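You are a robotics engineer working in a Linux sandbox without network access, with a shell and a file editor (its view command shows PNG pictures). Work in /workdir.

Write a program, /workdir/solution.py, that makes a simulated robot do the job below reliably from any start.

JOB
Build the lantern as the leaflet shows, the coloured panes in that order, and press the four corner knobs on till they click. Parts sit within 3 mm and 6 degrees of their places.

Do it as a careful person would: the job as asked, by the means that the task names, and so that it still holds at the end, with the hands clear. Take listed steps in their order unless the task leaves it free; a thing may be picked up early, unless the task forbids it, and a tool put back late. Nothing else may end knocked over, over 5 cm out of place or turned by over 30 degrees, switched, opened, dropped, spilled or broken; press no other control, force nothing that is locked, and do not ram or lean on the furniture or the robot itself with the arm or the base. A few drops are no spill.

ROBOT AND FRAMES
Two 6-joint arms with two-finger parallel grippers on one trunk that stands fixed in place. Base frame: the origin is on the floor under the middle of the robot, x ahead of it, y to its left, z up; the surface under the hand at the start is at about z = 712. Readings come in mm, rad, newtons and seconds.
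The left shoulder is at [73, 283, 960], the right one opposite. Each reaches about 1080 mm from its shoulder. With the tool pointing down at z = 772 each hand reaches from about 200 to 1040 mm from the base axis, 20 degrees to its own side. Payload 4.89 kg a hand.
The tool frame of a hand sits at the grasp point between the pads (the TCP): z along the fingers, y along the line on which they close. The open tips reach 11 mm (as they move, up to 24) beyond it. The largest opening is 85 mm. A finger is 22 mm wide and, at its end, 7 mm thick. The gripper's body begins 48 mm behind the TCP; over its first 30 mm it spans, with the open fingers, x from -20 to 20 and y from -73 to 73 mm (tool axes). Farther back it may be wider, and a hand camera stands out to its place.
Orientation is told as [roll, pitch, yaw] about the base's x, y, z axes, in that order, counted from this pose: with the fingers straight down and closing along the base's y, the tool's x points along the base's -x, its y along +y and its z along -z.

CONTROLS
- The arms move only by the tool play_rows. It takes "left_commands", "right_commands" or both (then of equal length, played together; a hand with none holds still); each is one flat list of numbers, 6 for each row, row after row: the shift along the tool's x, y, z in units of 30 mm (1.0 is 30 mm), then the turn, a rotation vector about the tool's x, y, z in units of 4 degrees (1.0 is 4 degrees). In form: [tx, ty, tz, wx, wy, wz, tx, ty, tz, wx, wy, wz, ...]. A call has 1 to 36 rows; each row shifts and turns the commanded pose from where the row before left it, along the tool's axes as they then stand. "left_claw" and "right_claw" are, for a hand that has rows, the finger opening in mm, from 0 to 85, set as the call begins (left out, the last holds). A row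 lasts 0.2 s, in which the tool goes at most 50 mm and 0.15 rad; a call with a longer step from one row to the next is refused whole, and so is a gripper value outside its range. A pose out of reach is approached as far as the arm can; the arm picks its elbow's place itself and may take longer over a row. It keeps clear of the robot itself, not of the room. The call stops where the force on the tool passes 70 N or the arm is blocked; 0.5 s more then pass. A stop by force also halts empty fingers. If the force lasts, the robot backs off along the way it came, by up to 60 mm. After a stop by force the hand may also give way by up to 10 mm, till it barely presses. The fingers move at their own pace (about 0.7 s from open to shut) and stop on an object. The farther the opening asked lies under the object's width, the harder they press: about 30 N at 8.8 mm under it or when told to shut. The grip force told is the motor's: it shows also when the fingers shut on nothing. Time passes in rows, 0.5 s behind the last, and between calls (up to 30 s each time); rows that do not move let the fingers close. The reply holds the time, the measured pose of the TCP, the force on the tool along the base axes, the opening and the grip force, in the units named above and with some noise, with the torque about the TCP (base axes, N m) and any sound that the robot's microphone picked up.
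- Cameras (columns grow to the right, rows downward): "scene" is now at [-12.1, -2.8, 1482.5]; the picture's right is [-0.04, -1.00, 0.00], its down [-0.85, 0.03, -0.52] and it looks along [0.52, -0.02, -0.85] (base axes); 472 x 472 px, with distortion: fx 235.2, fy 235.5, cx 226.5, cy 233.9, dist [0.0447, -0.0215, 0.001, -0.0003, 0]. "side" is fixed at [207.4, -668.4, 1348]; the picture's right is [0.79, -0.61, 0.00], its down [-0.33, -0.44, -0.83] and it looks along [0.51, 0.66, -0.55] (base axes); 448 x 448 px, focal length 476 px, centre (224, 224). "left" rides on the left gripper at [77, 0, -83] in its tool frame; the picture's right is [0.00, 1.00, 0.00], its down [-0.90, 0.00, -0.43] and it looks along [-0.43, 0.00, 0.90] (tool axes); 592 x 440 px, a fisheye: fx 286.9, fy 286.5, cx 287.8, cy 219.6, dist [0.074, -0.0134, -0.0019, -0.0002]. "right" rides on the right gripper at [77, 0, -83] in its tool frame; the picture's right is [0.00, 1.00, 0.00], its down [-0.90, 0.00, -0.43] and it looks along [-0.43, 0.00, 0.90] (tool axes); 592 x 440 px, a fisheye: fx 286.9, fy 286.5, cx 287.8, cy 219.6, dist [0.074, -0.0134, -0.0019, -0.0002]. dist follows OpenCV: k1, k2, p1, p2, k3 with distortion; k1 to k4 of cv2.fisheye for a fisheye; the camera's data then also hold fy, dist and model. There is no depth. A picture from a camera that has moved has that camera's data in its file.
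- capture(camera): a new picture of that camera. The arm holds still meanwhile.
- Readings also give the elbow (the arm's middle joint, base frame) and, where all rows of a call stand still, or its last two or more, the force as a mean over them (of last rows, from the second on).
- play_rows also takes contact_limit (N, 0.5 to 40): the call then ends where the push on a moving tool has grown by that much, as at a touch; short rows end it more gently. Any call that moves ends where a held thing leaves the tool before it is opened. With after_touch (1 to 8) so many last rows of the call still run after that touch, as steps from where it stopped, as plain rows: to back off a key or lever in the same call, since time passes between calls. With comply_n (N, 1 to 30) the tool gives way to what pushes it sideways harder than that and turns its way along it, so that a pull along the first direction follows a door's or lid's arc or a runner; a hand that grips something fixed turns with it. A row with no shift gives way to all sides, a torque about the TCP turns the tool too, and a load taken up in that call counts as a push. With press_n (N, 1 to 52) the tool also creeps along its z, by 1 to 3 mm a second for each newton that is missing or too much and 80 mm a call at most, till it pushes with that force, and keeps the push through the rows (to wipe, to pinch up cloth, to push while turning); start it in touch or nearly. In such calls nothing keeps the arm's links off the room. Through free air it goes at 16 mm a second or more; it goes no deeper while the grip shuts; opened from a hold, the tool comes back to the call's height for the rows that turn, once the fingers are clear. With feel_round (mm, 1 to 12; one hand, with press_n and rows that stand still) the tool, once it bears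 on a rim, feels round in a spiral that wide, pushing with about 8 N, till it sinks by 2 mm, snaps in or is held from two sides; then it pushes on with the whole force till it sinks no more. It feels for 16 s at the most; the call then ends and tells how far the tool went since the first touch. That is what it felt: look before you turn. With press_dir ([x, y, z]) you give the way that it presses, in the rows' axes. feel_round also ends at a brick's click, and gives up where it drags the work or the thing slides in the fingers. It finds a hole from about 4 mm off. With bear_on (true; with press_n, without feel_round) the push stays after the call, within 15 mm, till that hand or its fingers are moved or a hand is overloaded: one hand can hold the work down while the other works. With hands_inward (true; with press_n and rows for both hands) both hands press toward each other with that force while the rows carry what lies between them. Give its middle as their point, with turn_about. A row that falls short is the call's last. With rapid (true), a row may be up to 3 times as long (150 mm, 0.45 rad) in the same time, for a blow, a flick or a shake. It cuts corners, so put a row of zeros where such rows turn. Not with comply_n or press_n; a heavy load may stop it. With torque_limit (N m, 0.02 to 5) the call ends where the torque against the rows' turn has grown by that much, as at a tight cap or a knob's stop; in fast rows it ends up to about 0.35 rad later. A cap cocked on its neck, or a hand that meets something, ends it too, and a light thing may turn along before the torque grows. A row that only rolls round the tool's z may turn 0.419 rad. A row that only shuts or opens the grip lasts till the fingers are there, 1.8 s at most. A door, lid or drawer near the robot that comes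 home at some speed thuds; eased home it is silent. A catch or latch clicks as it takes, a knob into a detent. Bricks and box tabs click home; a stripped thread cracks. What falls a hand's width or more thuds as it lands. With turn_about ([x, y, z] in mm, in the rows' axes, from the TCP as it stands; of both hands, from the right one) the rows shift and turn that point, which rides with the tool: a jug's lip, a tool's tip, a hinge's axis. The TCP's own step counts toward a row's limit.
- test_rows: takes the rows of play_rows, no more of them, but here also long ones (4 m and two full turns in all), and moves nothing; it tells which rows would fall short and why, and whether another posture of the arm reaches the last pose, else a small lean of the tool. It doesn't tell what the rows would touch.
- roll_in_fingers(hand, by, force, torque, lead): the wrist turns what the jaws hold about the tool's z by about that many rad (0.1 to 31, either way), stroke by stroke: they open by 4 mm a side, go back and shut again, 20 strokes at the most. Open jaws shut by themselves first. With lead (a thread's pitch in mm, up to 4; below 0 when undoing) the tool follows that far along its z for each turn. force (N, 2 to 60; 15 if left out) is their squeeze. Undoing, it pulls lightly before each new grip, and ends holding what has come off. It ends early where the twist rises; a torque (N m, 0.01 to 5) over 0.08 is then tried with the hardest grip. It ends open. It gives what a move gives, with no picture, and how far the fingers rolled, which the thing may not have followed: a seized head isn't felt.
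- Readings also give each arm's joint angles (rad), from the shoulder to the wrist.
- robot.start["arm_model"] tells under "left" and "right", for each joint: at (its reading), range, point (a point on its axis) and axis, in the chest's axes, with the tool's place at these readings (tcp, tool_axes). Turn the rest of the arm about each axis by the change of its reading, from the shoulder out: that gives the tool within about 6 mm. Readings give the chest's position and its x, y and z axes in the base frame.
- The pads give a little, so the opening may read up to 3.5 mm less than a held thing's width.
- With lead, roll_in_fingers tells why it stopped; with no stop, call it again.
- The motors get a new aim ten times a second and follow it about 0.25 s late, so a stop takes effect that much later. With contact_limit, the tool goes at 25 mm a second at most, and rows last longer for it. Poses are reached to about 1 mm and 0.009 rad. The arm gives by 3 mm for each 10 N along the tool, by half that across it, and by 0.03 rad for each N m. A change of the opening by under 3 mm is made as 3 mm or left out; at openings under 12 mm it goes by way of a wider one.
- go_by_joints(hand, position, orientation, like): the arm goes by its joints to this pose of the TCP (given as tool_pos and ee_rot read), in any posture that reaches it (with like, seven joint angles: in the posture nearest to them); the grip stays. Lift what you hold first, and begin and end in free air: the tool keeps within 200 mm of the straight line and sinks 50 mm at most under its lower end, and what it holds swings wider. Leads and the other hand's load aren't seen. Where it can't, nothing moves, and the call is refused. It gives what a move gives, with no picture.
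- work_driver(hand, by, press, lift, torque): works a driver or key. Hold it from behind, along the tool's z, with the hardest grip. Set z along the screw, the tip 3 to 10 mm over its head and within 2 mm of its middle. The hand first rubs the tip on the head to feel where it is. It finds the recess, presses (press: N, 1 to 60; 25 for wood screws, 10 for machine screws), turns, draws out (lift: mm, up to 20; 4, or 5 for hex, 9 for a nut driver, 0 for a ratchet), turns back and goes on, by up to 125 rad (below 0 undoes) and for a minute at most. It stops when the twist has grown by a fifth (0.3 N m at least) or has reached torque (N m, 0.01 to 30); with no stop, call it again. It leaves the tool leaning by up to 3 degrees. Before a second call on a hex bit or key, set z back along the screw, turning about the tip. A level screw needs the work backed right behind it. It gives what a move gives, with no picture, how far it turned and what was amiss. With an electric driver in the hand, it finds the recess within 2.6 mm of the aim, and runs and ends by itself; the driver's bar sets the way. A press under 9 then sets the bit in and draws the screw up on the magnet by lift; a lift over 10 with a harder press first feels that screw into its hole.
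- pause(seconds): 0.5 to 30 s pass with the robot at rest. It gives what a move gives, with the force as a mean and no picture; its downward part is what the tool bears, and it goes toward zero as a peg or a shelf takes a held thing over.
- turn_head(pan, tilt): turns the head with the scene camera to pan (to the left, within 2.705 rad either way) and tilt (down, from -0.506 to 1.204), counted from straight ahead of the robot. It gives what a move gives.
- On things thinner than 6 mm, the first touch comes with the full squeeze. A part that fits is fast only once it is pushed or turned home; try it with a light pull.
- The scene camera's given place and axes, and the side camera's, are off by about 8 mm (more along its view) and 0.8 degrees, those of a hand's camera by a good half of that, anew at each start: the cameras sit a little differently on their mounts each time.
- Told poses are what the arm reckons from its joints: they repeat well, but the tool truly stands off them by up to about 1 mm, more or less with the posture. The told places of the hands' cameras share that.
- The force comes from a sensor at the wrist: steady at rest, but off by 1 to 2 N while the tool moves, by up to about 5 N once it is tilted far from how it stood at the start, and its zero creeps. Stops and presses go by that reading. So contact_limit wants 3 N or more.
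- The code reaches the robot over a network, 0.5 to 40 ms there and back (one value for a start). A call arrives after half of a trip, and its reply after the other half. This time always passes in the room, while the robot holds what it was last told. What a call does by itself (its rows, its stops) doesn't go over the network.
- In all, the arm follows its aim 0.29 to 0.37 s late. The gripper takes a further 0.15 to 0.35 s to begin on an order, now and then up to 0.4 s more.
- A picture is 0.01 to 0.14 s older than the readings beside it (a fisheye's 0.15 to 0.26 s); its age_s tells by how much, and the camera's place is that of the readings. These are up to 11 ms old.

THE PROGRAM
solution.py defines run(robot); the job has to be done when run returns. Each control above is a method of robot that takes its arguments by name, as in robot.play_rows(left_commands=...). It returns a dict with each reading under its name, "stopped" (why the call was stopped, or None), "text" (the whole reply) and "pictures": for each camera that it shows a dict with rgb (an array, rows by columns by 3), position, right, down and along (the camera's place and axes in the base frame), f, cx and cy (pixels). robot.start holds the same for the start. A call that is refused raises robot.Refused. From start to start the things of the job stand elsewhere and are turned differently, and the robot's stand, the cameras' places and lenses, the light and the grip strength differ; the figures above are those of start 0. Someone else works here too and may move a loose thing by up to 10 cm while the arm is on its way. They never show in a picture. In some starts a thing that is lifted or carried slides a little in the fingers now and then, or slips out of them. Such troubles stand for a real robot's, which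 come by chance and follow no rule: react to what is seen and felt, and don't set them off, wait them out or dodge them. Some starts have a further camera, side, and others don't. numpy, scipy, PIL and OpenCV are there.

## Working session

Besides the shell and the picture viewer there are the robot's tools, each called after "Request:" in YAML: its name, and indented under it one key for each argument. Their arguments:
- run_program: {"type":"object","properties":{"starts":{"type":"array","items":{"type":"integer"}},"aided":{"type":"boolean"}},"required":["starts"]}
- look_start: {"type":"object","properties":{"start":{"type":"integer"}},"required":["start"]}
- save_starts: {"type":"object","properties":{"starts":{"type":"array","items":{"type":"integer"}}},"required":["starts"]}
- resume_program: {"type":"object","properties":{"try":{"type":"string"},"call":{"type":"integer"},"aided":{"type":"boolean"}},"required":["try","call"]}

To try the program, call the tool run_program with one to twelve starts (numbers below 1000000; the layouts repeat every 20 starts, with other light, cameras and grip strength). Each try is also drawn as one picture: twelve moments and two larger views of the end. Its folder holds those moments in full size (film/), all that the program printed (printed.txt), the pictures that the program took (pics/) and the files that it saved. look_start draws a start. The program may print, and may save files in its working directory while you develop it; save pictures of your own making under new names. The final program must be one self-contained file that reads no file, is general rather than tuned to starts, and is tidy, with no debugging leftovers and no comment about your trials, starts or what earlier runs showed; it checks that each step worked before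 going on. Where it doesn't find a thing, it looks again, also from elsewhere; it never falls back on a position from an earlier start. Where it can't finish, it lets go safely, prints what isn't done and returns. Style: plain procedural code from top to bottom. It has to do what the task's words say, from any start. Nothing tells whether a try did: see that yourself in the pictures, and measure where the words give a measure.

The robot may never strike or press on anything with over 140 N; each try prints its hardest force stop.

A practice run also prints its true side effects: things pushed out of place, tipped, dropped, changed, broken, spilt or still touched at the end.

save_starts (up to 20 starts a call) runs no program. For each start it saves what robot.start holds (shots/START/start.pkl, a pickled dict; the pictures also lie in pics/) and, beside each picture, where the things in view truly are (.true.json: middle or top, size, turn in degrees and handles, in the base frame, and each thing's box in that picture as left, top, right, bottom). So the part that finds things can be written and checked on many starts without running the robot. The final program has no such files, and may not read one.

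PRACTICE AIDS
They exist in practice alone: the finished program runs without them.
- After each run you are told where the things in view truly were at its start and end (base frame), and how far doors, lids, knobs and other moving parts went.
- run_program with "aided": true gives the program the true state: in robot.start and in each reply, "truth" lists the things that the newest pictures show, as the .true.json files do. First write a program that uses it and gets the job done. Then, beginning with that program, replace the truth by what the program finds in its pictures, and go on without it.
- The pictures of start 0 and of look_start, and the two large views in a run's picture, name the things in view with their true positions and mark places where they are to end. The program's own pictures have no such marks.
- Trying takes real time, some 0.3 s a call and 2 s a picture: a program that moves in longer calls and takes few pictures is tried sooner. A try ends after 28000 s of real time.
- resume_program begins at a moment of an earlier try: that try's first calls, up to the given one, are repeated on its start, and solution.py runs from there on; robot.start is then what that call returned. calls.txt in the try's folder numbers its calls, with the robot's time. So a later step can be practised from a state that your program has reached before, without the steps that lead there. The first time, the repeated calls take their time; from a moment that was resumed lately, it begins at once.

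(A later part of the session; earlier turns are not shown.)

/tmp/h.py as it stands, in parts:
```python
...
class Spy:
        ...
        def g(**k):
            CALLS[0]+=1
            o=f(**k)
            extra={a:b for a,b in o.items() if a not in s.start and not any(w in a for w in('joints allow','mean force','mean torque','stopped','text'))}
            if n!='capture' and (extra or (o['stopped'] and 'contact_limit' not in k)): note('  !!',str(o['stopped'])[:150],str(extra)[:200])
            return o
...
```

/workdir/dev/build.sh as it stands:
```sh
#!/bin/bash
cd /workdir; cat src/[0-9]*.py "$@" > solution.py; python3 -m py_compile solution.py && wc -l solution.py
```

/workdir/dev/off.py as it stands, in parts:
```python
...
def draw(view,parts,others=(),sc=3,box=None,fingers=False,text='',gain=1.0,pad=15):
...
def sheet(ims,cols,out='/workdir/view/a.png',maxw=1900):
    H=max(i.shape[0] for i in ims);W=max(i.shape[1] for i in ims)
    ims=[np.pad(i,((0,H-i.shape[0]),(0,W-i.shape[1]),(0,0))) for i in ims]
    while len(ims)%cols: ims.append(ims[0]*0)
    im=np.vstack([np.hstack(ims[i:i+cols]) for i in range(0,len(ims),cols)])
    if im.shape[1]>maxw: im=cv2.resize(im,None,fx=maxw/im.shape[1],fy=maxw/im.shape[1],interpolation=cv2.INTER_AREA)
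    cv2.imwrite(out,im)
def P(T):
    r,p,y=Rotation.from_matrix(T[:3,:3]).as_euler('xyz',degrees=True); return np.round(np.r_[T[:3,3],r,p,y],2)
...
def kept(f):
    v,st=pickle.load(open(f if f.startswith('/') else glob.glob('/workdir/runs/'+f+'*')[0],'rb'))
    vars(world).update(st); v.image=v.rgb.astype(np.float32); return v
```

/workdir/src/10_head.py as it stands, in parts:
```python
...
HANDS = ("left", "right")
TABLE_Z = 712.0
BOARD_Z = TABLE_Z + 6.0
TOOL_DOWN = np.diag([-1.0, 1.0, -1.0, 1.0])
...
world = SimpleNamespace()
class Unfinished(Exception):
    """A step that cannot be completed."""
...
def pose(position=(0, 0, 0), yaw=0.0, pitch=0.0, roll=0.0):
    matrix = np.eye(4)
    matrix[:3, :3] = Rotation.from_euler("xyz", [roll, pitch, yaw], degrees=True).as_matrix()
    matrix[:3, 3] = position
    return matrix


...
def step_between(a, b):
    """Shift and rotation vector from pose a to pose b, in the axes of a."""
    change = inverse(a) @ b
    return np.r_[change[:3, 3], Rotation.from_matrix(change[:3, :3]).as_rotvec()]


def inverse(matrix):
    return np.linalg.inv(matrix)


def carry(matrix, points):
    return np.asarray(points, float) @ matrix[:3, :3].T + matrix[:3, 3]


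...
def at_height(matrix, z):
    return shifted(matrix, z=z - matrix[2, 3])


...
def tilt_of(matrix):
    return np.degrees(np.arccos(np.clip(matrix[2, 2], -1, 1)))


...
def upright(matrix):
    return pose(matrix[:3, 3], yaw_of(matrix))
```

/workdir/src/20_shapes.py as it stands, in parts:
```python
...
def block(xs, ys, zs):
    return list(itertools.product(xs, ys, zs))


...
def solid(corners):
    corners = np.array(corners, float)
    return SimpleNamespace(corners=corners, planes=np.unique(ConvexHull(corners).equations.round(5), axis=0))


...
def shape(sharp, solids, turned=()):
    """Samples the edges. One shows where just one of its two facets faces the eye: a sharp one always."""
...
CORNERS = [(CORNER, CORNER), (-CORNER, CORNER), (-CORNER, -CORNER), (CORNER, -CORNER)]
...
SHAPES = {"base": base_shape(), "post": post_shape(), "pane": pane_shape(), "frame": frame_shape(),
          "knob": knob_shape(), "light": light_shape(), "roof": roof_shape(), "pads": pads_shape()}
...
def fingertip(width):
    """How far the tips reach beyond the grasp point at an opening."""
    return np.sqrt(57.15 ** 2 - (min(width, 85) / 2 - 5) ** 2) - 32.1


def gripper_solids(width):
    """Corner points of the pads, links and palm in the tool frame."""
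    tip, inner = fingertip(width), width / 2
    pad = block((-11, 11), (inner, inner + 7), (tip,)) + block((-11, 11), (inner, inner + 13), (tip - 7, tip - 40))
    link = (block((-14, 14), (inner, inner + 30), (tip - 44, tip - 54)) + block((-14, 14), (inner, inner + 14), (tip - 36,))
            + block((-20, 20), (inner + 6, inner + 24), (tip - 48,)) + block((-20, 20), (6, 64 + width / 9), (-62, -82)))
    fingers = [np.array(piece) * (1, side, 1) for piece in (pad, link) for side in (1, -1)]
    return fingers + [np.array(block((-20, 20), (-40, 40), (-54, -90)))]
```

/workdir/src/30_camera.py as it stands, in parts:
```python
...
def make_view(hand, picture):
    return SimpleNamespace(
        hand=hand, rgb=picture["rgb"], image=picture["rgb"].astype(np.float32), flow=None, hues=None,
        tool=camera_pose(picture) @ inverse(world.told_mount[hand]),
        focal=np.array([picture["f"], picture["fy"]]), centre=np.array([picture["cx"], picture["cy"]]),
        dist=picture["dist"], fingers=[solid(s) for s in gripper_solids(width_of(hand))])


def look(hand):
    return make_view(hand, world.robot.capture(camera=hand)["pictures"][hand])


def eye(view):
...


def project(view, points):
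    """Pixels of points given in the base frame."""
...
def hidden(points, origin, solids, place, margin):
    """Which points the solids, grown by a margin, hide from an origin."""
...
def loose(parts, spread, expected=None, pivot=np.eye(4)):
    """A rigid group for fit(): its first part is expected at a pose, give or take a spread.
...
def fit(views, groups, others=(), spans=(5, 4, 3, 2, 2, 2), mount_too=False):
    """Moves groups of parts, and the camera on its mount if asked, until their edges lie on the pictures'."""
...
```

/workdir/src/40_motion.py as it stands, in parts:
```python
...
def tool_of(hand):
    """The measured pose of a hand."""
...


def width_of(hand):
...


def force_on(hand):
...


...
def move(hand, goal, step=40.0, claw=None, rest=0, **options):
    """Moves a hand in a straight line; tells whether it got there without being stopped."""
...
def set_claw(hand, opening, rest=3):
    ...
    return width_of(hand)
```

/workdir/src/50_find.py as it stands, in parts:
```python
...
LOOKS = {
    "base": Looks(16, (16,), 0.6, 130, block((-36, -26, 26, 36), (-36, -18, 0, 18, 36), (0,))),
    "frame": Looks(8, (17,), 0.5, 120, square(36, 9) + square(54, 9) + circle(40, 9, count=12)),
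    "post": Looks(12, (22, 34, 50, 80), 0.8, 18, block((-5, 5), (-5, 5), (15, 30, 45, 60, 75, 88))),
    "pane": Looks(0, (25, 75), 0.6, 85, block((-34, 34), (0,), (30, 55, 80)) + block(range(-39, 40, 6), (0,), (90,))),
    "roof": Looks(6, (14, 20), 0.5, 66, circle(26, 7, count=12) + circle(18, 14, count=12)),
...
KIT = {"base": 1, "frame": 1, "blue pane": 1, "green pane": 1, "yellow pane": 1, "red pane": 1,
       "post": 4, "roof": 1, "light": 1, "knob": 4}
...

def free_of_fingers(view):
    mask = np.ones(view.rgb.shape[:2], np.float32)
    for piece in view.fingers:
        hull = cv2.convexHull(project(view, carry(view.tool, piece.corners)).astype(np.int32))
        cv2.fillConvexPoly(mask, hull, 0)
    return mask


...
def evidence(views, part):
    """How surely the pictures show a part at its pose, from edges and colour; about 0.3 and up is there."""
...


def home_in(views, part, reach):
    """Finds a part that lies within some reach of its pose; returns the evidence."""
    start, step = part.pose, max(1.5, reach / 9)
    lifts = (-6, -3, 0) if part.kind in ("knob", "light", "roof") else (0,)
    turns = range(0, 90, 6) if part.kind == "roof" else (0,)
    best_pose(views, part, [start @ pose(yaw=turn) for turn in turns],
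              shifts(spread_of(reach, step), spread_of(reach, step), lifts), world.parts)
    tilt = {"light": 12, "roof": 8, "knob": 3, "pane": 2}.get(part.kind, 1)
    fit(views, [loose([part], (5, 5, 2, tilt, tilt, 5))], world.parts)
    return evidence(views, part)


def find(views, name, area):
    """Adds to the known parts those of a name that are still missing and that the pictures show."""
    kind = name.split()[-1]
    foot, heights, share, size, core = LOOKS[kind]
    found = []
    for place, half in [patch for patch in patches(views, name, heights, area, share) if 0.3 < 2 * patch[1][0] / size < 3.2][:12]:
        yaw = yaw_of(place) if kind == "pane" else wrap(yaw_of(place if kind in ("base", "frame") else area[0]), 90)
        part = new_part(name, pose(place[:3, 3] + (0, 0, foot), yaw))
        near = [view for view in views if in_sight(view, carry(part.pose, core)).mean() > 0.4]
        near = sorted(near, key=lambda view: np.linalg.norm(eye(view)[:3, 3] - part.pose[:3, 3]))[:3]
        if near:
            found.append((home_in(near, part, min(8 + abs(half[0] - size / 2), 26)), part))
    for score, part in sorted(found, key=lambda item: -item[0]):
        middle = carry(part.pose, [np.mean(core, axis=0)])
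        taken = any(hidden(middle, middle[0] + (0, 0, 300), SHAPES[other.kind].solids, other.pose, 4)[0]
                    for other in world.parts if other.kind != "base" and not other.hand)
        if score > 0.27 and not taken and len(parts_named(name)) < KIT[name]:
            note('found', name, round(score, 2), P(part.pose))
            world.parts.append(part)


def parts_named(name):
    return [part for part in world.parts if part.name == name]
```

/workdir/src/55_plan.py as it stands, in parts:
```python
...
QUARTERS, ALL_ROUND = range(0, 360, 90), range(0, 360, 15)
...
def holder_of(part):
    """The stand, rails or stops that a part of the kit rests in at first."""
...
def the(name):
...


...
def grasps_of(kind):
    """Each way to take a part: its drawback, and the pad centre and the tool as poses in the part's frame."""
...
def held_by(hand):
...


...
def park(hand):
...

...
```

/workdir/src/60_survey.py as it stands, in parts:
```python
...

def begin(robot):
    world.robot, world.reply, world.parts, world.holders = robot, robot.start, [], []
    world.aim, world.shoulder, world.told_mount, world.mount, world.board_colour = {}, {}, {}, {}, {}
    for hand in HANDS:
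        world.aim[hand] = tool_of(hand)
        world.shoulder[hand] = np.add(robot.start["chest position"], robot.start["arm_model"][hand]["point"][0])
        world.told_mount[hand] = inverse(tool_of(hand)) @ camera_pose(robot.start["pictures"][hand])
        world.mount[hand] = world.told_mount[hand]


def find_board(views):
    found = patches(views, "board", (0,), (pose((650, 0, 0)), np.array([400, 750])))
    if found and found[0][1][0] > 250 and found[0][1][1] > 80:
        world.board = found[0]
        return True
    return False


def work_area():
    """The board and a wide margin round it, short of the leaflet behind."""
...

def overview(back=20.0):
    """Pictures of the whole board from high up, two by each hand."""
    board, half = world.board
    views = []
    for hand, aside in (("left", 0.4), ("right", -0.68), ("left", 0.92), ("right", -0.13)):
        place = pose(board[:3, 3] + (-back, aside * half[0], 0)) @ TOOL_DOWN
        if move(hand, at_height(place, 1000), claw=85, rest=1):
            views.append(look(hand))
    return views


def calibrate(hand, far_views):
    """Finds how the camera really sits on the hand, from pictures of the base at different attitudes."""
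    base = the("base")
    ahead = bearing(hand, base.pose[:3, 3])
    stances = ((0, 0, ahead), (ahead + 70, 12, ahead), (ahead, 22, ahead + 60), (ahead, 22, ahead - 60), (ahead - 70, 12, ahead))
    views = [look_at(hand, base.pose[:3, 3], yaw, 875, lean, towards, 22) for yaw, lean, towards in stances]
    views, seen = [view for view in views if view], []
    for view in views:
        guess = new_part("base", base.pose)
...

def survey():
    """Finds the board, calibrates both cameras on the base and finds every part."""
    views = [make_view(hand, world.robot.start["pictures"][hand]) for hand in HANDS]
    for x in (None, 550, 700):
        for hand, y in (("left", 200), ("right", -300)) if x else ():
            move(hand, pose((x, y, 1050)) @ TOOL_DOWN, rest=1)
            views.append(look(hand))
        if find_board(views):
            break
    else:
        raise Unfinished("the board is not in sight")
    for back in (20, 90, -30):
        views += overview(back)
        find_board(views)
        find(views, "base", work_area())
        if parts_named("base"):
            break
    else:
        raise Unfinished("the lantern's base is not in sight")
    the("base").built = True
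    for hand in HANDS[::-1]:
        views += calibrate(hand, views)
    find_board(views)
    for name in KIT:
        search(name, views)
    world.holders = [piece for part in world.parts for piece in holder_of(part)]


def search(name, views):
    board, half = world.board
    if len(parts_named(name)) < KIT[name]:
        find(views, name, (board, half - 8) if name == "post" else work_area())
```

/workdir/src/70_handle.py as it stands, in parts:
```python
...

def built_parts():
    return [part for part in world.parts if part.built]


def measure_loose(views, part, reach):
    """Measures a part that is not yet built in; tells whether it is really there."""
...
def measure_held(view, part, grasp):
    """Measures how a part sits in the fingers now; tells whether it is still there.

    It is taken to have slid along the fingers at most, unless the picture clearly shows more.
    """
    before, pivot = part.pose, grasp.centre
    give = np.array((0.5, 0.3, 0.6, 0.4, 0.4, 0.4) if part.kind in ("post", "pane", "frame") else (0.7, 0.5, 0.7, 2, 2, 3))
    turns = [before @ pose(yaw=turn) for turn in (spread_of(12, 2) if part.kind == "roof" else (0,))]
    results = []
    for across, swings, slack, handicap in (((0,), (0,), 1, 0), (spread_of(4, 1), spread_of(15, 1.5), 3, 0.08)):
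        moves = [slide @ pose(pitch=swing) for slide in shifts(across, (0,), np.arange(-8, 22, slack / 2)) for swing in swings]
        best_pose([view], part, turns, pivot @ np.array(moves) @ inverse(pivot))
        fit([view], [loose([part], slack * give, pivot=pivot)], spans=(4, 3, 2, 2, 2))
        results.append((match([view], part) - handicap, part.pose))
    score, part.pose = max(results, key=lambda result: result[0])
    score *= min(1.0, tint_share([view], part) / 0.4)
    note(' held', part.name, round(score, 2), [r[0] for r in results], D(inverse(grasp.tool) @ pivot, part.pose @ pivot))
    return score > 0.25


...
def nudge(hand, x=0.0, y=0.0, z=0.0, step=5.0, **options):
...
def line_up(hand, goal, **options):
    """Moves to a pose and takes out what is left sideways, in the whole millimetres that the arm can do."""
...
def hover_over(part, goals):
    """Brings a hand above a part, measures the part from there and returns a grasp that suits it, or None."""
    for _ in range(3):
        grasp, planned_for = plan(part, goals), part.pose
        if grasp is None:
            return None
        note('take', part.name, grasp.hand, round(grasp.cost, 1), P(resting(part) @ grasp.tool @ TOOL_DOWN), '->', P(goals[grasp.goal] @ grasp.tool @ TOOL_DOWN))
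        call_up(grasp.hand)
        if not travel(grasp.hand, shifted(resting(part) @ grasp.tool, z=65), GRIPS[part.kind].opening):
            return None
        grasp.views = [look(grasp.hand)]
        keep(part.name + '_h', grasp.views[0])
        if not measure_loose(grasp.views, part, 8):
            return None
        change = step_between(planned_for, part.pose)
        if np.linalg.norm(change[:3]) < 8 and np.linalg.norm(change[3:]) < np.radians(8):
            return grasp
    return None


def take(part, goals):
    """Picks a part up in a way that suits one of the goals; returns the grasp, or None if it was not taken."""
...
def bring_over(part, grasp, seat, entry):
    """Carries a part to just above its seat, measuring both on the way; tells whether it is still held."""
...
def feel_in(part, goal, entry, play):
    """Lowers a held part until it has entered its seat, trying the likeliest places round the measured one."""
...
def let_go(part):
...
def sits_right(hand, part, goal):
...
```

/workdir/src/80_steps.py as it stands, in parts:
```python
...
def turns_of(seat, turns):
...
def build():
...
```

```bash
cd /workdir; grep -E 'held|probe|seated|check|!!|gripped' runs/015_start0/log.txt | cut -c1-150 | sed 's/  */ /g'; echo; grep -E 'held|probe|seated|check|!!|gripped' runs/015_start10/log.txt | cut -c1-150 | sed 's/  */ /g'
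```

```text
[47] gripped 18.0 29.9 [-0.48 0.49 0.37] -0.08 0.05
[52] held post 0.79 [0.79, 0.71] [ 0.02 -0.21 0.54 -0.18 0.22 -0.1 ]
[54] held post 0.82 [0.82, 0.75] [-0.08 -0.22 0.62 -0.22 0.33 -0.18]
[58] probe [ 1 -1] False [ 0.03 -0.44 -2.21] [0.4 0.5 0.2] [ 0.19 0.21 -0.04]
[61] probe [0 1] False [ 0.31 -0.44 -2.11] [-0.9 -0.2 0.5] [-0.1 0.16 -0.09]
[64] probe [0 1] False [ 0.29 -0.21 -1.41] [-0.5 -0.3 0.5] [-0.5 0.1 -0.1]
[67] probe [-1 -1] True [-0.79 -0.08 -5.21] [ 0.1 -0.1 0.3] [ 0.02 0.16 -0.09]
[68] seated True [-0.59 -0.2 -0.21] [-1.3 0.4 4.1]
[71] check 0.78 [ 0.04 -0.22 -0.05 -0.09 -0.31 0.13]
[81] gripped 18.0 29.8 [-0.61 0.56 1.4 ] 0.2 0.04
[86] held post 0.78 [0.78, 0.7] [ 0.28 -0.19 0.55 -0.06 0.11 -0.16]
[88] held post 0.8 [0.8, 0.72] [ 0.29 -0.2 0.58 -0.07 0.06 -0.26]
[92] probe [0 1] True [-0.15 0.23 -4.96] [-0.8 0.5 0.7] [ 0.08 0.01 -0.01]
[94] seated False [-0.05 0.13 -0.56] [-0.9 0.6 0.9]
[97] check 0.79 [-0.52 -0.35 -0.23 -0.04 0.1 0.57]
[107] gripped 18.0 29.6 [-0.33 0.28 0.32] 0.17 0.04
[112] held post 0.73 [0.73, 0.65] [ 0.18 0.04 0.57 0.24 0.3 -0.05]
[114] held post 0.73 [0.73, 0.66] [ 0.12 0.04 0.61 0.26 0.51 -0.05]
[117] probe [0 0] True [ 0.51 -0.24 -5.37] [-0.6 -0.4 1.1] [ 0.02 -0.07 0.02]
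[118] seated True [ 0.45 -0.44 -0.67] [-1.4 0.9 5.3]
[121] check 0.69 [-0.32 -0.57 0.13 -0.24 0.15 -0.01]
[132] gripped 18.0 29.5 [0.06 0.42 0.47] -0.31 0.07
[137] held post 0.65 [0.65, 0.57] [-0.43 -0.09 0.09 0.07 0.09 -0.04]
[139] held post 0.62 [0.62, 0.54] [-0.61 -0.07 0.19 0.09 0.08 -0.06]
[143] probe [0 1] True [-0.08 0.23 -4.95] [-1.9 0.5 1.6] [ 0.13 -0.25 0.19]
[145] seated False [-0.14 0.25 -0.15] [-1.1 0.8 1.3]
[148] check 0.56 [ 0.12 -0.22 0.07 0.2 -0.02 0.03]
[160] gripped 37.5 2.9 [ 0.1 -0.67 1.23] 0.67 0.35
[165] held light 0.76 [0.76, 0.69] [-0.19 -0.1 0.53 0.07 0.49 1. ]
[167] held light 0.77 [0.77, 0.69] [-0.38 -0.06 0.72 -0.02 0.67 1.92]
[170] probe [0 0] True [ 0.42 0.12 -4.1 ] [ 0.2 -0.3 0.7] [ 0.16 -0.21 -0.23]
[171] seated True [ 0.42 0.12 -1.8 ] [-0.8 -0.7 4.4]
[174] check 0.84 [-0.08 -0.43 -0.08 -0.52 0.05 -0. ]
[184] gripped 2.7 24.1 [-0.06 -0.56 0.61] 0.43 0.12
[188] held blue pane 0.89 [0.89, 0.82] [ 0.49 -0.14 -0.89 0.18 -0.18 0.02]
[190] held blue pane 0.89 [0.89, 0.79] [ 0.52 -0.2 -0.98 0.15 -0.18 0.09]
[194] probe [0 1] True [-0.53 0.19 -4.57] [ 0.4 -0.6 -0.1] [-0.25 -0.04 -0.07]
[196] seated False [-0.85 0.19 1.13] [-0.1 -0.8 0.6]
[199] check 0.91 [ 0. -0.17 0.2 -0.51 0.01 0.07]
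[210] gripped 2.7 24.4 [-1. -0.77 0.5 ] 0.79 -0.12
[214] held green pane 0.82 [0.82, 0.78] [ 0.8 0.02 -1.7 0.17 -0.18 -0.07]
[216] held green pane 0.78 [0.78, 0.72] [ 0.87 -0.01 -2.23 0.16 -0.45 -0.04]
[220] probe [0 1] True [-0.05 0.59 -5.06] [-0.5 -0.6 0.1] [-0.3 0.02 0.16]
[222] seated False [0.05 0.09 2.84] [-0.3 -0.5 1.1]
[224] seated False [0.15 0.14 2.83] [ 0.2 -0.9 1.2]
[226] seated False [0.29 0.17 2.73] [ 0.2 -1.3 1. ]
[228] seated False [ 0.52 -0.13 2.83] [-2.1 -3.9 12.2]

[48] gripped 18.0 41.1 [-0.02 -0.1 0.72] -0.33 0.09
[53] held post 0.83 [0.83, 0.75] [-0.32 -0.18 -0.05 -0.05 0.12 -0.08]
[55] held post 0.81 [0.81, 0.74] [-0.47 -0.21 -0.07 -0.09 0.26 -0.14]
[59] probe [ 0 -1] True [-0.12 -0.3 -5.54] [ 0.1 -0.5 0. ] [-0.03 -0.15 -0.14]
[60] seated False [ 0.18 -0.3 0.16] [-0.4 0.2 1.1]
[63] check 0.82 [ 0.15 -0.25 -0.45 -0.04 -0.13 0.36]
[73] gripped 18.0 40.8 [-0.23 0.72 0.18] 0.69 -0.44
[78] held post 0.78 [0.78, 0.74] [ 0.51 -0.18 -0.85 0.21 -0.12 -0.18]
[80] held post 0.78 [0.78, 0.75] [ 0.37 -0.19 -0.86 0.2 -0.07 -0.34]
[83] probe [0 0] True [ 0.26 -0.06 -4.69] [-0.1 -0.2 -0.1] [-0.04 -0.15 0.21]
[85] seated False [ 0.16 -0.06 -0.09] [-0.1 -0.2 0.4]
[88] check 0.82 [-0.59 0.11 -0.47 0.12 0.04 1.02]
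[100] gripped 18.0 40.8 [-0.8 -0.22 1.24] 0.27 -0.61
[105] held post 0.76 [0.76, 0.68] [ 0.15 0.05 -0.54 0.05 -0.11 -0.02]
[107] held post 0.8 [0.8, 0.72] [ 0.12 0.06 -0.52 0.07 -0.12 -0.05]
[110] probe [0 0] False [-0.16 0.29 0.27] [-0.8 0.2 0.9] [-0.29 -0.34 -0.07]
[112] probe [0 0] False [-0.29 -0.63 -0.72] [-0.3 -0.2 1.2] [ 0.23 0.18 -0.08]
[115] probe [1 1] False [0.91 0.13 0.58] [-1.1 0.5 0.9] [ 0.23 0.06 -0.08]
[118] probe [-1 0] False [-0.29 0.43 0.38] [-0.9 0.2 1.6] [ 0.23 0.06 -0.08]
[121] probe [ 1 -1] True [ 1.17 -0.13 -5.43] [-1. -1. 1.5] [ 0.11 -0.11 -0.07]
[122] seated False [0.67 0.09 0.67] [-0.5 0.1 0.7]
[125] check 0.78 [-0.05 -0.48 0.01 -0.11 -0.2 -0.33]
[136] gripped 18.0 41.0 [-0.24 -0.16 0.28] 0.63 -0.61
[141] held post 0.7 [0.7, 0.66] [ 0.44 -0.17 -0.83 0.1 -0.1 -0.09]
[143] held post 0.67 [0.67, 0.62] [ 0.31 -0.2 -0.7 0.2 -0.04 -0.13]
[146] probe [0 0] True [ 0.21 0.08 -4.7 ] [-0.3 -0.1 0.5] [-0.01 -0.04 0.28]
[148] seated False [0.31 0.28 0.7 ] [-0.3 0.4 0.8]
[151] check 0.63 [0.11 0.2 0.23 0.13 0.02 0.66]
[163] gripped 37.2 2.3 [-0.93 0.72 1.17] -0.46 0.42
[168] held light 0.75 [0.75, 0.67] [-0.62 0. 0.97 0.35 0.3 -0.66]
[170] held light 0.77 [0.77, 0.69] [-0.63 0.03 1.04 0.51 0.26 -1.27]
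[174] probe [-1 0] True [-0.9 0.13 -4.85] [-1.6 0.1 1.2] [-0.03 0.11 0.02]
[175] seated True [-0.5 0.03 -2.15] [-1.8 -0.2 4.2]
[178] check 0.85 [-1.43 -0.95 -0.31 -0.22 -0.02 -0.3 ]
[188] gripped 2.7 35.6 [-0.72 -0.69 0.76] 0.53 -0.49
[192] held blue pane 0.87 [0.87, 0.78] [ 0.85 -0.05 -1.64 0.02 0.37 0.15]
[194] held blue pane 0.85 [0.85, 0.77] [ 0.87 -0.07 -1.68 0.02 0.35 0.26]
[198] probe [0 1] True [ 0.25 0.18 -5.96] [-0.9 0.8 0.2] [-0.11 0.21 -0.25]
[200] seated False [0.5 0.18 0.14] [-0.9 -0.2 1.6]
[203] check 0.89 [-0. 0.49 0.01 -0.06 -0. 0.32]
[213] gripped 2.7 35.2 [-0.79 -0.05 0.75] -0.1 -0.14
[217] held green pane 0.78 [0.78, 0.72] [ 0.18 0.04 1.22 -0.1 0.37 0.13]
[219] held green pane 0.79 [0.79, 0.71] [ 0.52 0. 0.35 -0.08 0.29 0.28]
[223] probe [ 0 -1] True [ 0.05 -0.32 -5.17] [-0.5 0. 0.9] [ 0.13 -0.03 -0.16]
[225] seated False [ 0.21 -0.28 -0.37] [-0.2 0.5 1.2]
[228] check 0.84 [-0. 0.31 0. 0.08 -0.02 0.16]
[239] gripped 2.7 35.3 [-1.5 0.68 1.06] -0.07 0.2
[243] held yellow pane 0.89 [0.89, 0.81] [ 0.5 -0.07 0.53 -0.02 0.39 -0.03]
[245] held yellow pane 0.87 [0.87, 0.79] [ 0.59 -0.08 0.27 0. 0.35 -0. ]
[248] probe [0 0] True [ 0.07 0.1 -5.5 ] [ 0.2 -0.2 0.7] [ 0.13 0.08 -0.07]
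[250] seated False [-0.23 0.7 0.9 ] [-1. 0.6 1.5]
[253] check 0.9 [ 0. 0.29 0.23 -0.46 0.02 0.02]
[262] gripped 2.7 35.1 [-0.35 -0.07 1.8 ] 0.0 0.45
[266] held red pane 0.78 [0.78, 0.73] [ 0.2 0.02 2.29 -0.08 0.37 -0.01]
[268] held red pane 0.78 [0.78, 0.71] [ 0.2 0.03 2.19 -0.08 0.39 -0.01]
[271] probe [0 0] True [-0.39 -0.21 -4.35] [-0.5 0.6 0.4] [ 0.4 0.05 -0.04]
[273] seated True [-0.21 1.05 -1.55] [-1.1 0.4 4.8]
[276] check 0.89 [-0. 0.76 -0.02 0.66 -0.06 0.09]
[286] gripped 32.1 40.8 [-1. 0.45 1.39] -0.45 -0.04
[290] held frame 0.7 [0.7, 0.63] [ 0.1 -0.1 1.1 0.19 0.23 -0.01]
[292] held frame 0.71 [0.71, 0.63] [ 0.22 -0.11 0.87 0.05 0.18 -0.07]
[295] probe [0 0] True [ 0.51 0.38 -4.2 ] [-0.8 0.5 0.3] [-0.25 0.27 0.05]
[297] seated False [0.86 0.59 1.02] [-2.1 0.2 0.8]
[300] check 0.58 [-0.49 0.25 1.15 0.03 0.1 -0.09]
```

```bash
cd /workdir; cat > dev/o7.py <<'E'
exec(open('/workdir/dev/off.py').read())
ims=[]
for f in ['015_start0/k190','015_start0/k216','015_start10/k194','015_start10/k268']:
    v=kept(f); p=held_by(v.hand)
    print(P(p.pose))
    ims.append(draw(v,[p],world.parts,sc=3,box=[225,30,355,420],text=f))
sheet(ims,4)
E
python3 dev/o7.py
```

```text
[   0.3    -0.4    77.97  179.85    0.18 -179.91]
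[  0.3   -0.21  76.71 179.84   0.45 179.96]
[   1.31   -0.1    77.26  179.98   -0.35 -179.74]
[   0.7     0.13   81.13 -179.92   -0.39  179.99]
```

View /workdir/view/a.png

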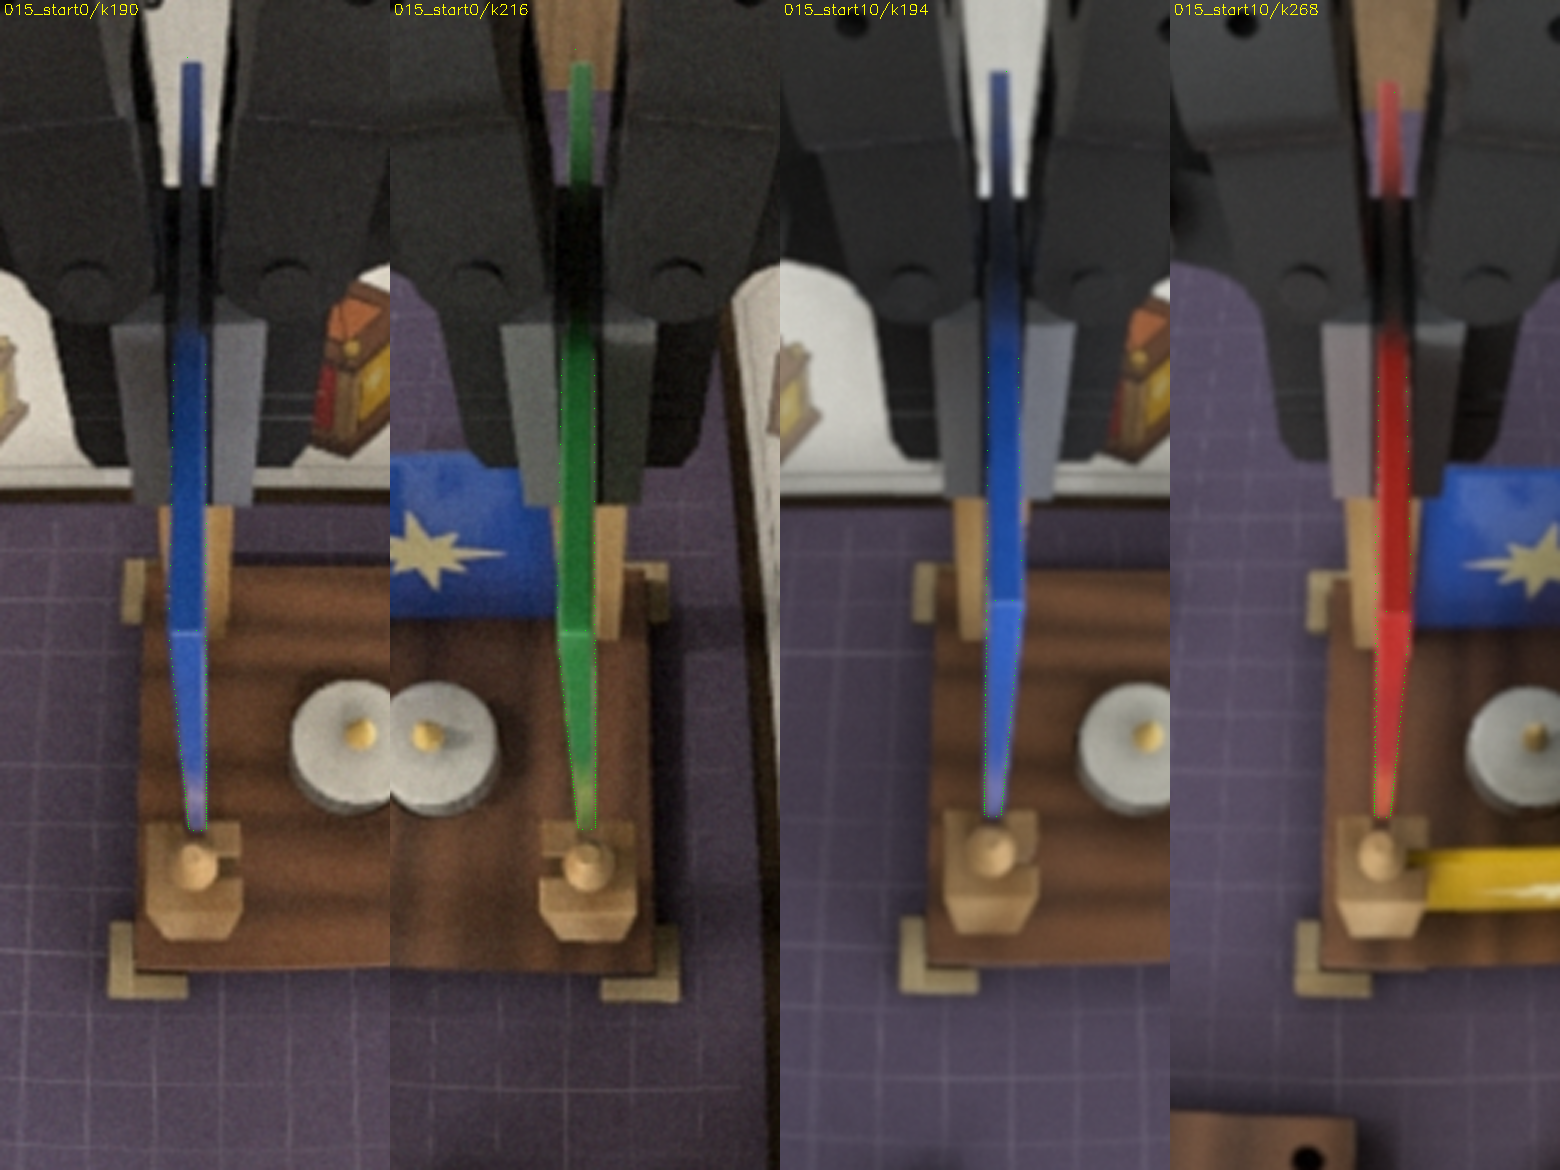

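```bash
cd /workdir; python3 - <<'E'
def sub(f,a,b,n=1):
    s=open(f).read(); assert a in s,(f,a); open(f,'w').write(s.replace(a,b,n))
sub('src/20_shapes.py','(tip - 7, tip - 40))','(tip - 7, tip - 37))')
sub('src/20_shapes.py','block((-14, 14), (inner, inner + 30), (tip - 44, tip - 54)) + block((-14, 14), (inner, inner + 14), (tip - 36,))','block((-14, 14), (inner + 2.5, inner + 30), (tip - 44, tip - 54)) + block((-14, 14), (inner + 2.5, inner + 14), (tip - 36,))')
sub('src/70_handle.py','''        fit([view], [loose([part], slack * give, pivot=pivot)], spans=(4, 3, 2, 2, 2))
''','''        unmoved = np.linalg.norm(step_between(before @ pivot, part.pose @ pivot)[:3]) < 1.8 and part.kind != "roof" and slack == 1
        fit([view], [loose([part], slack * give, before if unmoved else None, pivot)], spans=(4, 3, 2, 2, 2))
''')
sub('src/70_handle.py','''        grasp.views = [look(grasp.hand)]
''','''        grasp.views = [look(grasp.hand)]
''')
E
cat >> dev/off.py <<'E'
def refinger(v,w): v.fingers=[solid(s) for s in gripper_solids(w)]
def grasp_of(part):
    best=min(grasps_of(part.kind),key=lambda g:np.linalg.norm(step_between(inverse(g[2]),part.pose)*[.1,.1,.1,57,57,57])+.01*g[0])
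    return SimpleNamespace(centre=best[1],tool=best[2],hand=part.hand)
def loud():
    global note
    def note(*a): print(*[round(float(x),2) if isinstance(x,(float,np.floating)) else np.round(x,2) if isinstance(x,list) else x for x in a])
E
cat > dev/o10.py <<'E'
exec(open('/workdir/dev/off.py').read()); loud()
for f in sorted(glob.glob('/workdir/runs/015_*/k*pane_a.pkl')):
    v=kept(f); p=held_by(v.hand); refinger(v,2.7); g=grasp_of(p)
    for dz in (0,-7):
        p.pose=pose((0,0,dz))@inverse(g.tool); print(f[14:32],end=' '); measure_held(v,p,g)
E
python3 dev/o10.py | sed 's/  */ /g'
```

```text
015_start0/k188_bl held blue pane 0.9 [0.9 0.82] [ 0.17 -0.02 0.02 0.2 -0.05 -0.12]
015_start0/k188_bl held blue pane 0.9 [0.9 0.82] [ 0.17 -0.02 0.02 0.2 -0.05 -0.12]
015_start0/k190_bl held blue pane 0.89 [0.89 0.81] [ 0.17 -0.02 0.01 0.13 -0.03 -0.15]
015_start0/k190_bl held blue pane 0.89 [0.89 0.81] [ 0.17 -0.02 0.01 0.13 -0.03 -0.15]
015_start0/k214_gr held green pane 0.82 [0.82 0.74] [ 0.1 0.05 0.36 0.19 0.11 -0.05]
015_start0/k214_gr held green pane 0.82 [0.82 0.74] [ 0.07 0.05 0.4 0.19 0.1 -0.05]
015_start0/k216_gr held green pane 0.78 [0.78 0.63] [-0.09 0.05 0.65 0.17 -0.02 -0.06]
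015_start0/k216_gr held green pane 0.78 [0.78 0.69] [-0.12 0.05 0.73 0.17 -0.03 -0.06]
015_start10/k192_b held blue pane 0.82 [0.82 0.8 ] [-0.13 -0.06 -0.65 0.01 -0.35 0.18]
015_start10/k192_b held blue pane 0.86 [0.86 0.8 ] [ 0.35 -0.06 -1.16 0.02 0. 0.18]
015_start10/k194_b held blue pane 0.84 [0.84 0.79] [-0.06 -0.03 -0.71 0. -0.31 0.2 ]
015_start10/k194_b held blue pane 0.88 [0.88 0.72] [ 0.62 -0.03 -1.4 0.02 0.2 0.2 ]
015_start10/k217_g held green pane 0.77 [0.77 0.69] [ 0.51 0.06 0.3 -0.08 0.24 0.11]
015_start10/k217_g held green pane 0.77 [0.77 0.62] [ 0.48 0.06 0.36 -0.08 0.24 0.11]
015_start10/k219_g held green pane 0.78 [0.78 0.7 ] [ 0.62 0.12 0.08 -0.03 0.24 0.03]
015_start10/k219_g held green pane 0.77 [0.77 0.62] [ 0.51 0.12 0.34 -0.03 0.26 0.04]
015_start10/k243_y held yellow pane 0.9 [0.9 0.82] [ 0.64 -0.08 0.27 -0. 0.42 0.01]
015_start10/k243_y held yellow pane 0.89 [0.89 0.73] [ 0.5 -0.09 0.62 -0.01 0.46 0.01]
015_start10/k245_y held yellow pane 0.88 [0.88 0.81] [ 0.52 -0.07 0.38 0.04 0.32 0.06]
015_start10/k245_y held yellow pane 0.88 [0.88 0.81] [ 0.49 -0.07 0.43 0.04 0.32 0.06]
015_start10/k266_r held red pane 0.74 [0.74 0.71] [ 0.17 0.07 2.36 -0.08 0.38 -0.09]
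015_start10/k266_r held red pane 0.74 [0.74 0.71] [ 0.17 0.07 2.36 -0.08 0.38 -0.09]
015_start10/k268_r held red pane 0.79 [0.79 0.71] [ 0.89 0.12 0.2 -0.05 0.07 -0.09]
015_start10/k268_r held red pane 0.79 [0.79 0.71] [ 0.8 0.12 0.43 -0.05 0.08 -0.09]
```

```bash
cd /workdir; cat > dev/resume.sh <<'E'
#!/bin/bash
# usage: resume.sh run_dir mark file_with_resumed
cd /workdir
call=$(grep "MARK $2 " runs/$1/log.txt | head -1 | sed 's/\[\([0-9]*\)\].*/\1/')
python3 - <<P > /tmp/r.py
print(open('dev/hook.py').read()); print("RESUME =",repr(open('runs/$1/state_$2.pkl','rb').read())); print("RESUME_CALL = $call"); print(open('$3').read())
P
dev/build.sh /tmp/r.py; echo call $call
E
chmod +x dev/resume.sh
cat > /tmp/k.py <<'E'
def resumed():
    base=the('base')
    for n,(x,y) in enumerate(CORNERS[:3]):
        part=[p for p in parts_named('knob') if not p.built][0]
        seats=turns_of(pose((x,y,101)),ALL_ROUND)
        grasp=take(part,[base.pose@s for s in seats])
        hand,seat=grasp.hand,seats[grasp.goal]
        bring_over(part,grasp,seat,7); goal=base.pose@seat
        feel_in(part,goal,7,0.7)
        def rep(t): note(t,(tool_of(hand)[:3,3]-(goal@inverse(held))[:3,3]),force_on(hand),width_of(hand),[l for l in world.reply['text'].split('\n') if not l.startswith(('left','right','chest','head','t:'))])
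        held=part.pose
        if n==0:
            for f in (3,6,10,15,20,25,30,35,40):
                nudge(hand,rest=5,press_n=f); rep(f'press {f}')
            measure_held(look(hand),part,grasp)
        if n==1:
            nudge(hand,z=-18,step=1,contact_limit=35); rep('push')
            measure_held(look(hand),part,grasp)
        let_go(part); part.built=True
        if n==2:
            sits_right(hand,part,goal)
            set_claw(hand,0,4); top=goal@grasp.tool; top[:3,3]=goal[:3,3]+(0,0,20+fingertip(0)+8)
            line_up(hand,top); nudge(hand,z=-10,step=1,contact_limit=4); rep('touch')
            for f in (6,10,15,20,25,30,35,40,45):
                nudge(hand,rest=5,press_n=f); rep(f'press {f}')
            nudge(hand,z=25); set_claw(hand,36)
        sits_right(hand,part,goal)
E
dev/resume.sh 015_start10 frame /tmp/k.py
```

```text
1322 solution.py
call 300
```

Request:
resume_program:
  try: "015_start10"
  call: 300
  aided: true

```text
start 10: the program crashed; ended at 485 s after 7 calls; force stops 0; side effects: none; picture: runs/016_start10/film.png
truly, at the start (base frame, mm): grooved lantern post middle [725.0, 230.0, 778.0], turned -90.0 degrees; grooved lantern post middle [725.0, 160.0, 778.0], turned -90.0 degrees; grooved lantern post middle [650.0, 230.0, 778.0], turned 0.0 degrees; grooved lantern post middle [650.0, 160.0, 778.0], turned 0.0 degrees; red resin pane middle [729.0, -405.0, 763.0], turned -90.0 degrees; yellow resin pane middle [659.0, -270.0, 763.0], turned -90.0 degrees; green resin pane middle [729.0, -270.0, 763.0], turned -90.0 degrees; blue resin pane middle [659.0, -405.0, 763.0], turned -90.0 degrees; battery tea light middle [594.0, 197.0, 736.0], turned -60.0 degrees; lantern top frame middle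 [540.0, -270.0, 730.0], turned -90.0 degrees; copper lantern roof middle [466.0, -445.0, 743.0], turned 46.0 degrees; corner knob middle [461.0, 100.0, 722.0], turned 133.0 degrees; corner knob middle [513.0, -39.0, 728.0], turned 179.0 degrees; corner knob middle [620.0, 67.0, 728.0], turned 45.0 degrees; corner knob middle [483.0, 37.0, 728.0], turned 45.0 degrees; jute pouch middle [985.0, -442.0, 1022.0], turned -90.0 degrees
truly, at the end (base frame, mm): grooved lantern post middle [607.0, -147.0, 782.0], turned 180.0 degrees; grooved lantern post middle [701.0, -147.0, 782.0], turned -90.0 degrees; grooved lantern post middle [702.0, -53.0, 782.0], turned -2.0 degrees; grooved lantern post middle [608.0, -53.0, 782.0], turned 90.0 degrees; red resin pane middle [607.0, -99.0, 779.0], turned -90.0 degrees; yellow resin pane middle [654.0, -147.0, 779.0], turned 180.0 degrees; green resin pane middle [701.0, -100.0, 779.0], turned -90.0 degrees; blue resin pane middle [654.0, -52.0, 779.0], turned 180.0 degrees; battery tea light middle [654.0, -100.0, 747.0], turned -103.0 degrees; lantern top frame middle [655.0, -99.0, 830.0], turned 180.0 degrees; copper lantern roof middle [466.0, -445.0, 743.0], turned 46.0 degrees; corner knob middle [461.0, 100.0, 722.0], turned 133.0 degrees; corner knob middle [513.0, -39.0, 728.0], turned 179.0 degrees; corner knob middle [668.0, -16.0, 728.0], turned 39.0 degrees; corner knob middle [483.0, 37.0, 728.0], turned 45.0 degrees; lantern base middle [655.0, -100.0, 726.0], turned -90.0 degrees
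truly, parts that move: left desk unit top drawer slides from 0 (shut) to 313 (open) mm: 0 at the start, 0 to 0 on the way, 0 at the end; middle desk unit top drawer slides from 0 (shut) to 313 (open) mm: 0 at the start, 0 to 0 on the way, 0 at the end
Traceback (most recent call last):
  File "solution.py", line 1290, in run
    resumed()
    ~~~~~~~^^
  File "solution.py", line 1301, in resumed
    hand,seat=grasp.hand,seats[grasp.goal]
              ^^^^^^^^^^
AttributeError: 'NoneType' object has no attribute 'hand'
```

```bash
cd /workdir; cat runs/016*/log.txt | grep -v lantern | cut -c1-220 | sed 's/  */ /g'
```

```text
[300] take knob right 4.1 [619.8 68.5 743.5 0. 0. 45.1] -> [702.2 -52.4 860.2 0.2 0.2 30.1]
[303] loose knob 0.75 [621. 68.7 715.8 0.4 -0.3 0.5]
```

```bash
cd /workdir; python3 - <<'E'
def sub(f,a,b,n=1):
    s=open(f).read(); assert a in s,(f,a); open(f,'w').write(s.replace(a,b,n))
# occlusion by the lantern in the colour maps
sub('src/50_find.py','''def free_of_fingers(view):
    mask = np.ones(view.rgb.shape[:2], np.float32)
    for piece in view.fingers:
        hull = cv2.convexHull(project(view, carry(view.tool, piece.corners)).astype(np.int32))
        cv2.fillConvexPoly(mask, hull, 0)
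    return mask
''','''def unobstructed(view):
    """A mask of the pixels that show neither the fingers nor what stands on the lantern's base."""
    mask = np.ones(view.rgb.shape[:2], np.float32)
    obstacles = [carry(view.tool, piece.corners) for piece in view.fingers]
    obstacles += [carry(part.pose, piece.corners) for part in built_parts()[1:] for piece in SHAPES[part.kind].solids]
    for corners in obstacles:
        cv2.fillConvexPoly(mask, cv2.convexHull(project(view, corners).astype(np.int32)), 0)
    return mask
''')
sub('src/50_find.py','free_of_fingers(view)','unobstructed(view)')
sub('src/50_find.py','''def parts_named(name):
    return [part for part in world.parts if part.name == name]
''','''def parts_named(name):
    return [part for part in world.parts if part.name == name]


def built_parts():
    return [part for part in world.parts if part.built]
''')
sub('src/70_handle.py','''def built_parts():
    return [part for part in world.parts if part.built]


''','')
sub('src/50_find.py','''def home_in(views, part, reach):''','''def ground_under(place, radius):
    """The height of the board or the table under a place; None where the board's edge is within a radius."""
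    board, half = world.board
    inside = np.min(half - np.abs(carry(inverse(board), place[:3, 3])[:2]))
    return None if abs(inside) < radius else BOARD_Z if inside > 0 else TABLE_Z


def home_in(views, part, reach):''')
sub('src/50_find.py','''    fit(views, [loose([part], (5, 5, 2, tilt, tilt, 5))], world.parts)
    return evidence(views, part)
''','''    fit(views, [loose([part], (5, 5, 2, tilt, tilt, 5))], world.parts)
    ground = ground_under(part.pose, LOOKS[part.kind].size * 0.6 + 4) if len(lifts) > 1 else BOARD_Z
    if ground and part.kind != "base" and tilt_of(part.pose) < 8:
        level = at_height(upright(part.pose), ground + LOOKS[part.kind].foot)
        tilt = {"roof": 4, "pane": 2}.get(part.kind, 0.5)
        fit(views, [loose([part], (5, 5, 0.3, tilt, tilt, 5), level)], world.parts, spans=(3, 2, 2))
    return evidence(views, part)
''')
sub('src/50_find.py','''            found.append((home_in(near, part, min(8 + abs(half[0] - size / 2), 26)), part))
''','''            score = home_in(near, part, min(8 + abs(half[0] - size / 2), 26))
            on_holder = kind == "knob" and covered(part.pose[:3, 3], [solid(corners) for corners in world.holders], np.eye(4))
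            found.append((score - 0.25 * on_holder, part))
''')
sub('src/50_find.py','''        middle = carry(part.pose, [np.mean(core, axis=0)])
        taken = any(hidden(middle, middle[0] + (0, 0, 300), SHAPES[other.kind].solids, other.pose, 4)[0]
                    for other in world.parts if other.kind != "base" and not other.hand)
''','''        middle = carry(part.pose, np.mean(core, axis=0))
        taken = any(covered(middle, SHAPES[other.kind].solids, other.pose)
                    for other in world.parts if other.kind != "base" and not other.hand)
''')
sub('src/50_find.py','''def find(views, name, area):''','''def covered(point, solids, place):
    """Whether a point lies in, right beside or under some solids."""
    return hidden(point[None], point + (0, 0, 300), solids, place, 3)[0]


def find(views, name, area):''')
s=open('src/60_survey.py').read()
a=s.index('def overview'); b=s.index('def calibrate')
s=s[:a]+'''def overview(back=20.0, height=1000.0, swing=0.0):
    """Pictures of the whole board from high up, two by each hand."""
    board, half = world.board
    views = []
    for hand, aside in (("left", 0.4), ("right", -0.68), ("left", 0.92), ("right", -0.13)):
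        place = pose(board[:3, 3] + (-back, aside * half[0], 0), swing if hand == "left" else -swing) @ TOOL_DOWN
        if move(hand, at_height(place, height), claw=85, rest=1):
            views.append(look(hand))
    return views


'''+s[b:]
a=s.index('def survey')
s=s[:a]+'''def survey():
    """Finds the board, calibrates both cameras on the base and finds the parts."""
    views = [make_view(hand, world.robot.start["pictures"][hand]) for hand in HANDS]
    for x in (None, 550, 700):
        for hand, y in (("left", 200), ("right", -300)) if x else ():
            move(hand, pose((x, y, 1050)) @ TOOL_DOWN, rest=1)
            views.append(look(hand))
        if find_board(views):
            break
    else:
        raise Unfinished("the board is not in sight")
    for stance in OVERVIEWS:
        views += overview(*stance)
        find_board(views)
        find(views, "base", work_area())
        if parts_named("base"):
            break
    else:
        raise Unfinished("the lantern's base is not in sight")
    the("base").built = True
    for hand in HANDS[::-1]:
        views += calibrate(hand, views)
    find_board(views)
    for name in KIT:
        add_missing(name, views)
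    for name in KIT:
        search(name)


def add_missing(name, views):
    board, half = world.board
    known = len(world.parts)
    if len(parts_named(name)) < KIT[name]:
        find(views, name, (board, half - 8) if name == "post" else work_area())
    world.holders += [piece for part in world.parts[0 if name == "base" else known:] for piece in holder_of(part)]


def search(name):
    """Looks over the table, from ever different places, until all parts of a name are known."""
    for stance in OVERVIEWS:
        if len(parts_named(name)) < KIT[name]:
            for hand in HANDS:
                park(hand)
            views = overview(*stance)
            for other in KIT:
                add_missing(other, views)


'''
s=s.replace('''def begin(robot):''','''OVERVIEWS = ((20, 1000, 0), (-30, 975, 55), (110, 975, 0), (40, 975, -45))


def begin(robot):''')
s=s.replace('''    world.holders += [piece for part in world.parts[0 if name == "base" else known:] for piece in holder_of(part)]''','''    world.holders += [piece for part in world.parts[known:] for piece in holder_of(part)]''')
s=s.replace('''    find_board(views)
    for name in KIT:
        add_missing''','''    find_board(views)
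    world.holders = holder_of(the("base"))
    for name in KIT:
        add_missing''')
open('src/60_survey.py','w').write(s)
E
cat > /tmp/k.py <<'E'
def resumed():
    base=the('base')
    for n,(x,y) in enumerate(CORNERS):
        seats=turns_of(pose((x,y,101)),ALL_ROUND)
        for _ in range(3):
            part=[p for p in parts_named('knob') if not p.built][0]
            grasp=take(part,[base.pose@s for s in seats])
            if grasp: break
            world.parts=[p for p in world.parts if p is not part]; search('knob')
        hand,seat=grasp.hand,seats[grasp.goal]
        bring_over(part,grasp,seat,7); goal=base.pose@seat
        feel_in(part,goal,7,0.7)
        def rep(t): note(t,(tool_of(hand)[:3,3]-(goal@inverse(held))[:3,3]),force_on(hand),width_of(hand),[l for l in world.reply['text'].split('\n') if not l.startswith(('left','right','chest','head','t:'))])
        held=part.pose
        if n==0:
            for f in (3,6,10,15,20,25,30,35,40):
                nudge(hand,rest=5,press_n=f); rep(f'press {f}')
            measure_held(look(hand),part,grasp)
        if n in(1,3):
            nudge(hand,z=-18,step=1,contact_limit=35); rep('push')
            measure_held(look(hand),part,grasp)
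        let_go(part); part.built=True
        if n==2:
            sits_right(hand,part,goal)
            set_claw(hand,0,4); top=goal@grasp.tool; top[:3,3]=goal[:3,3]+(0,0,20+fingertip(0)+8)
            line_up(hand,top); nudge(hand,z=-10,step=1,contact_limit=4); rep('touch')
            for f in (6,10,15,20,25,30,35,40,45):
                nudge(hand,rest=5,press_n=f); rep(f'press {f}')
            nudge(hand,z=25); set_claw(hand,36)
        sits_right(hand,part,goal)
E
dev/resume.sh 015_start10 frame /tmp/k.py
```

```text
1364 solution.py
call 300
```

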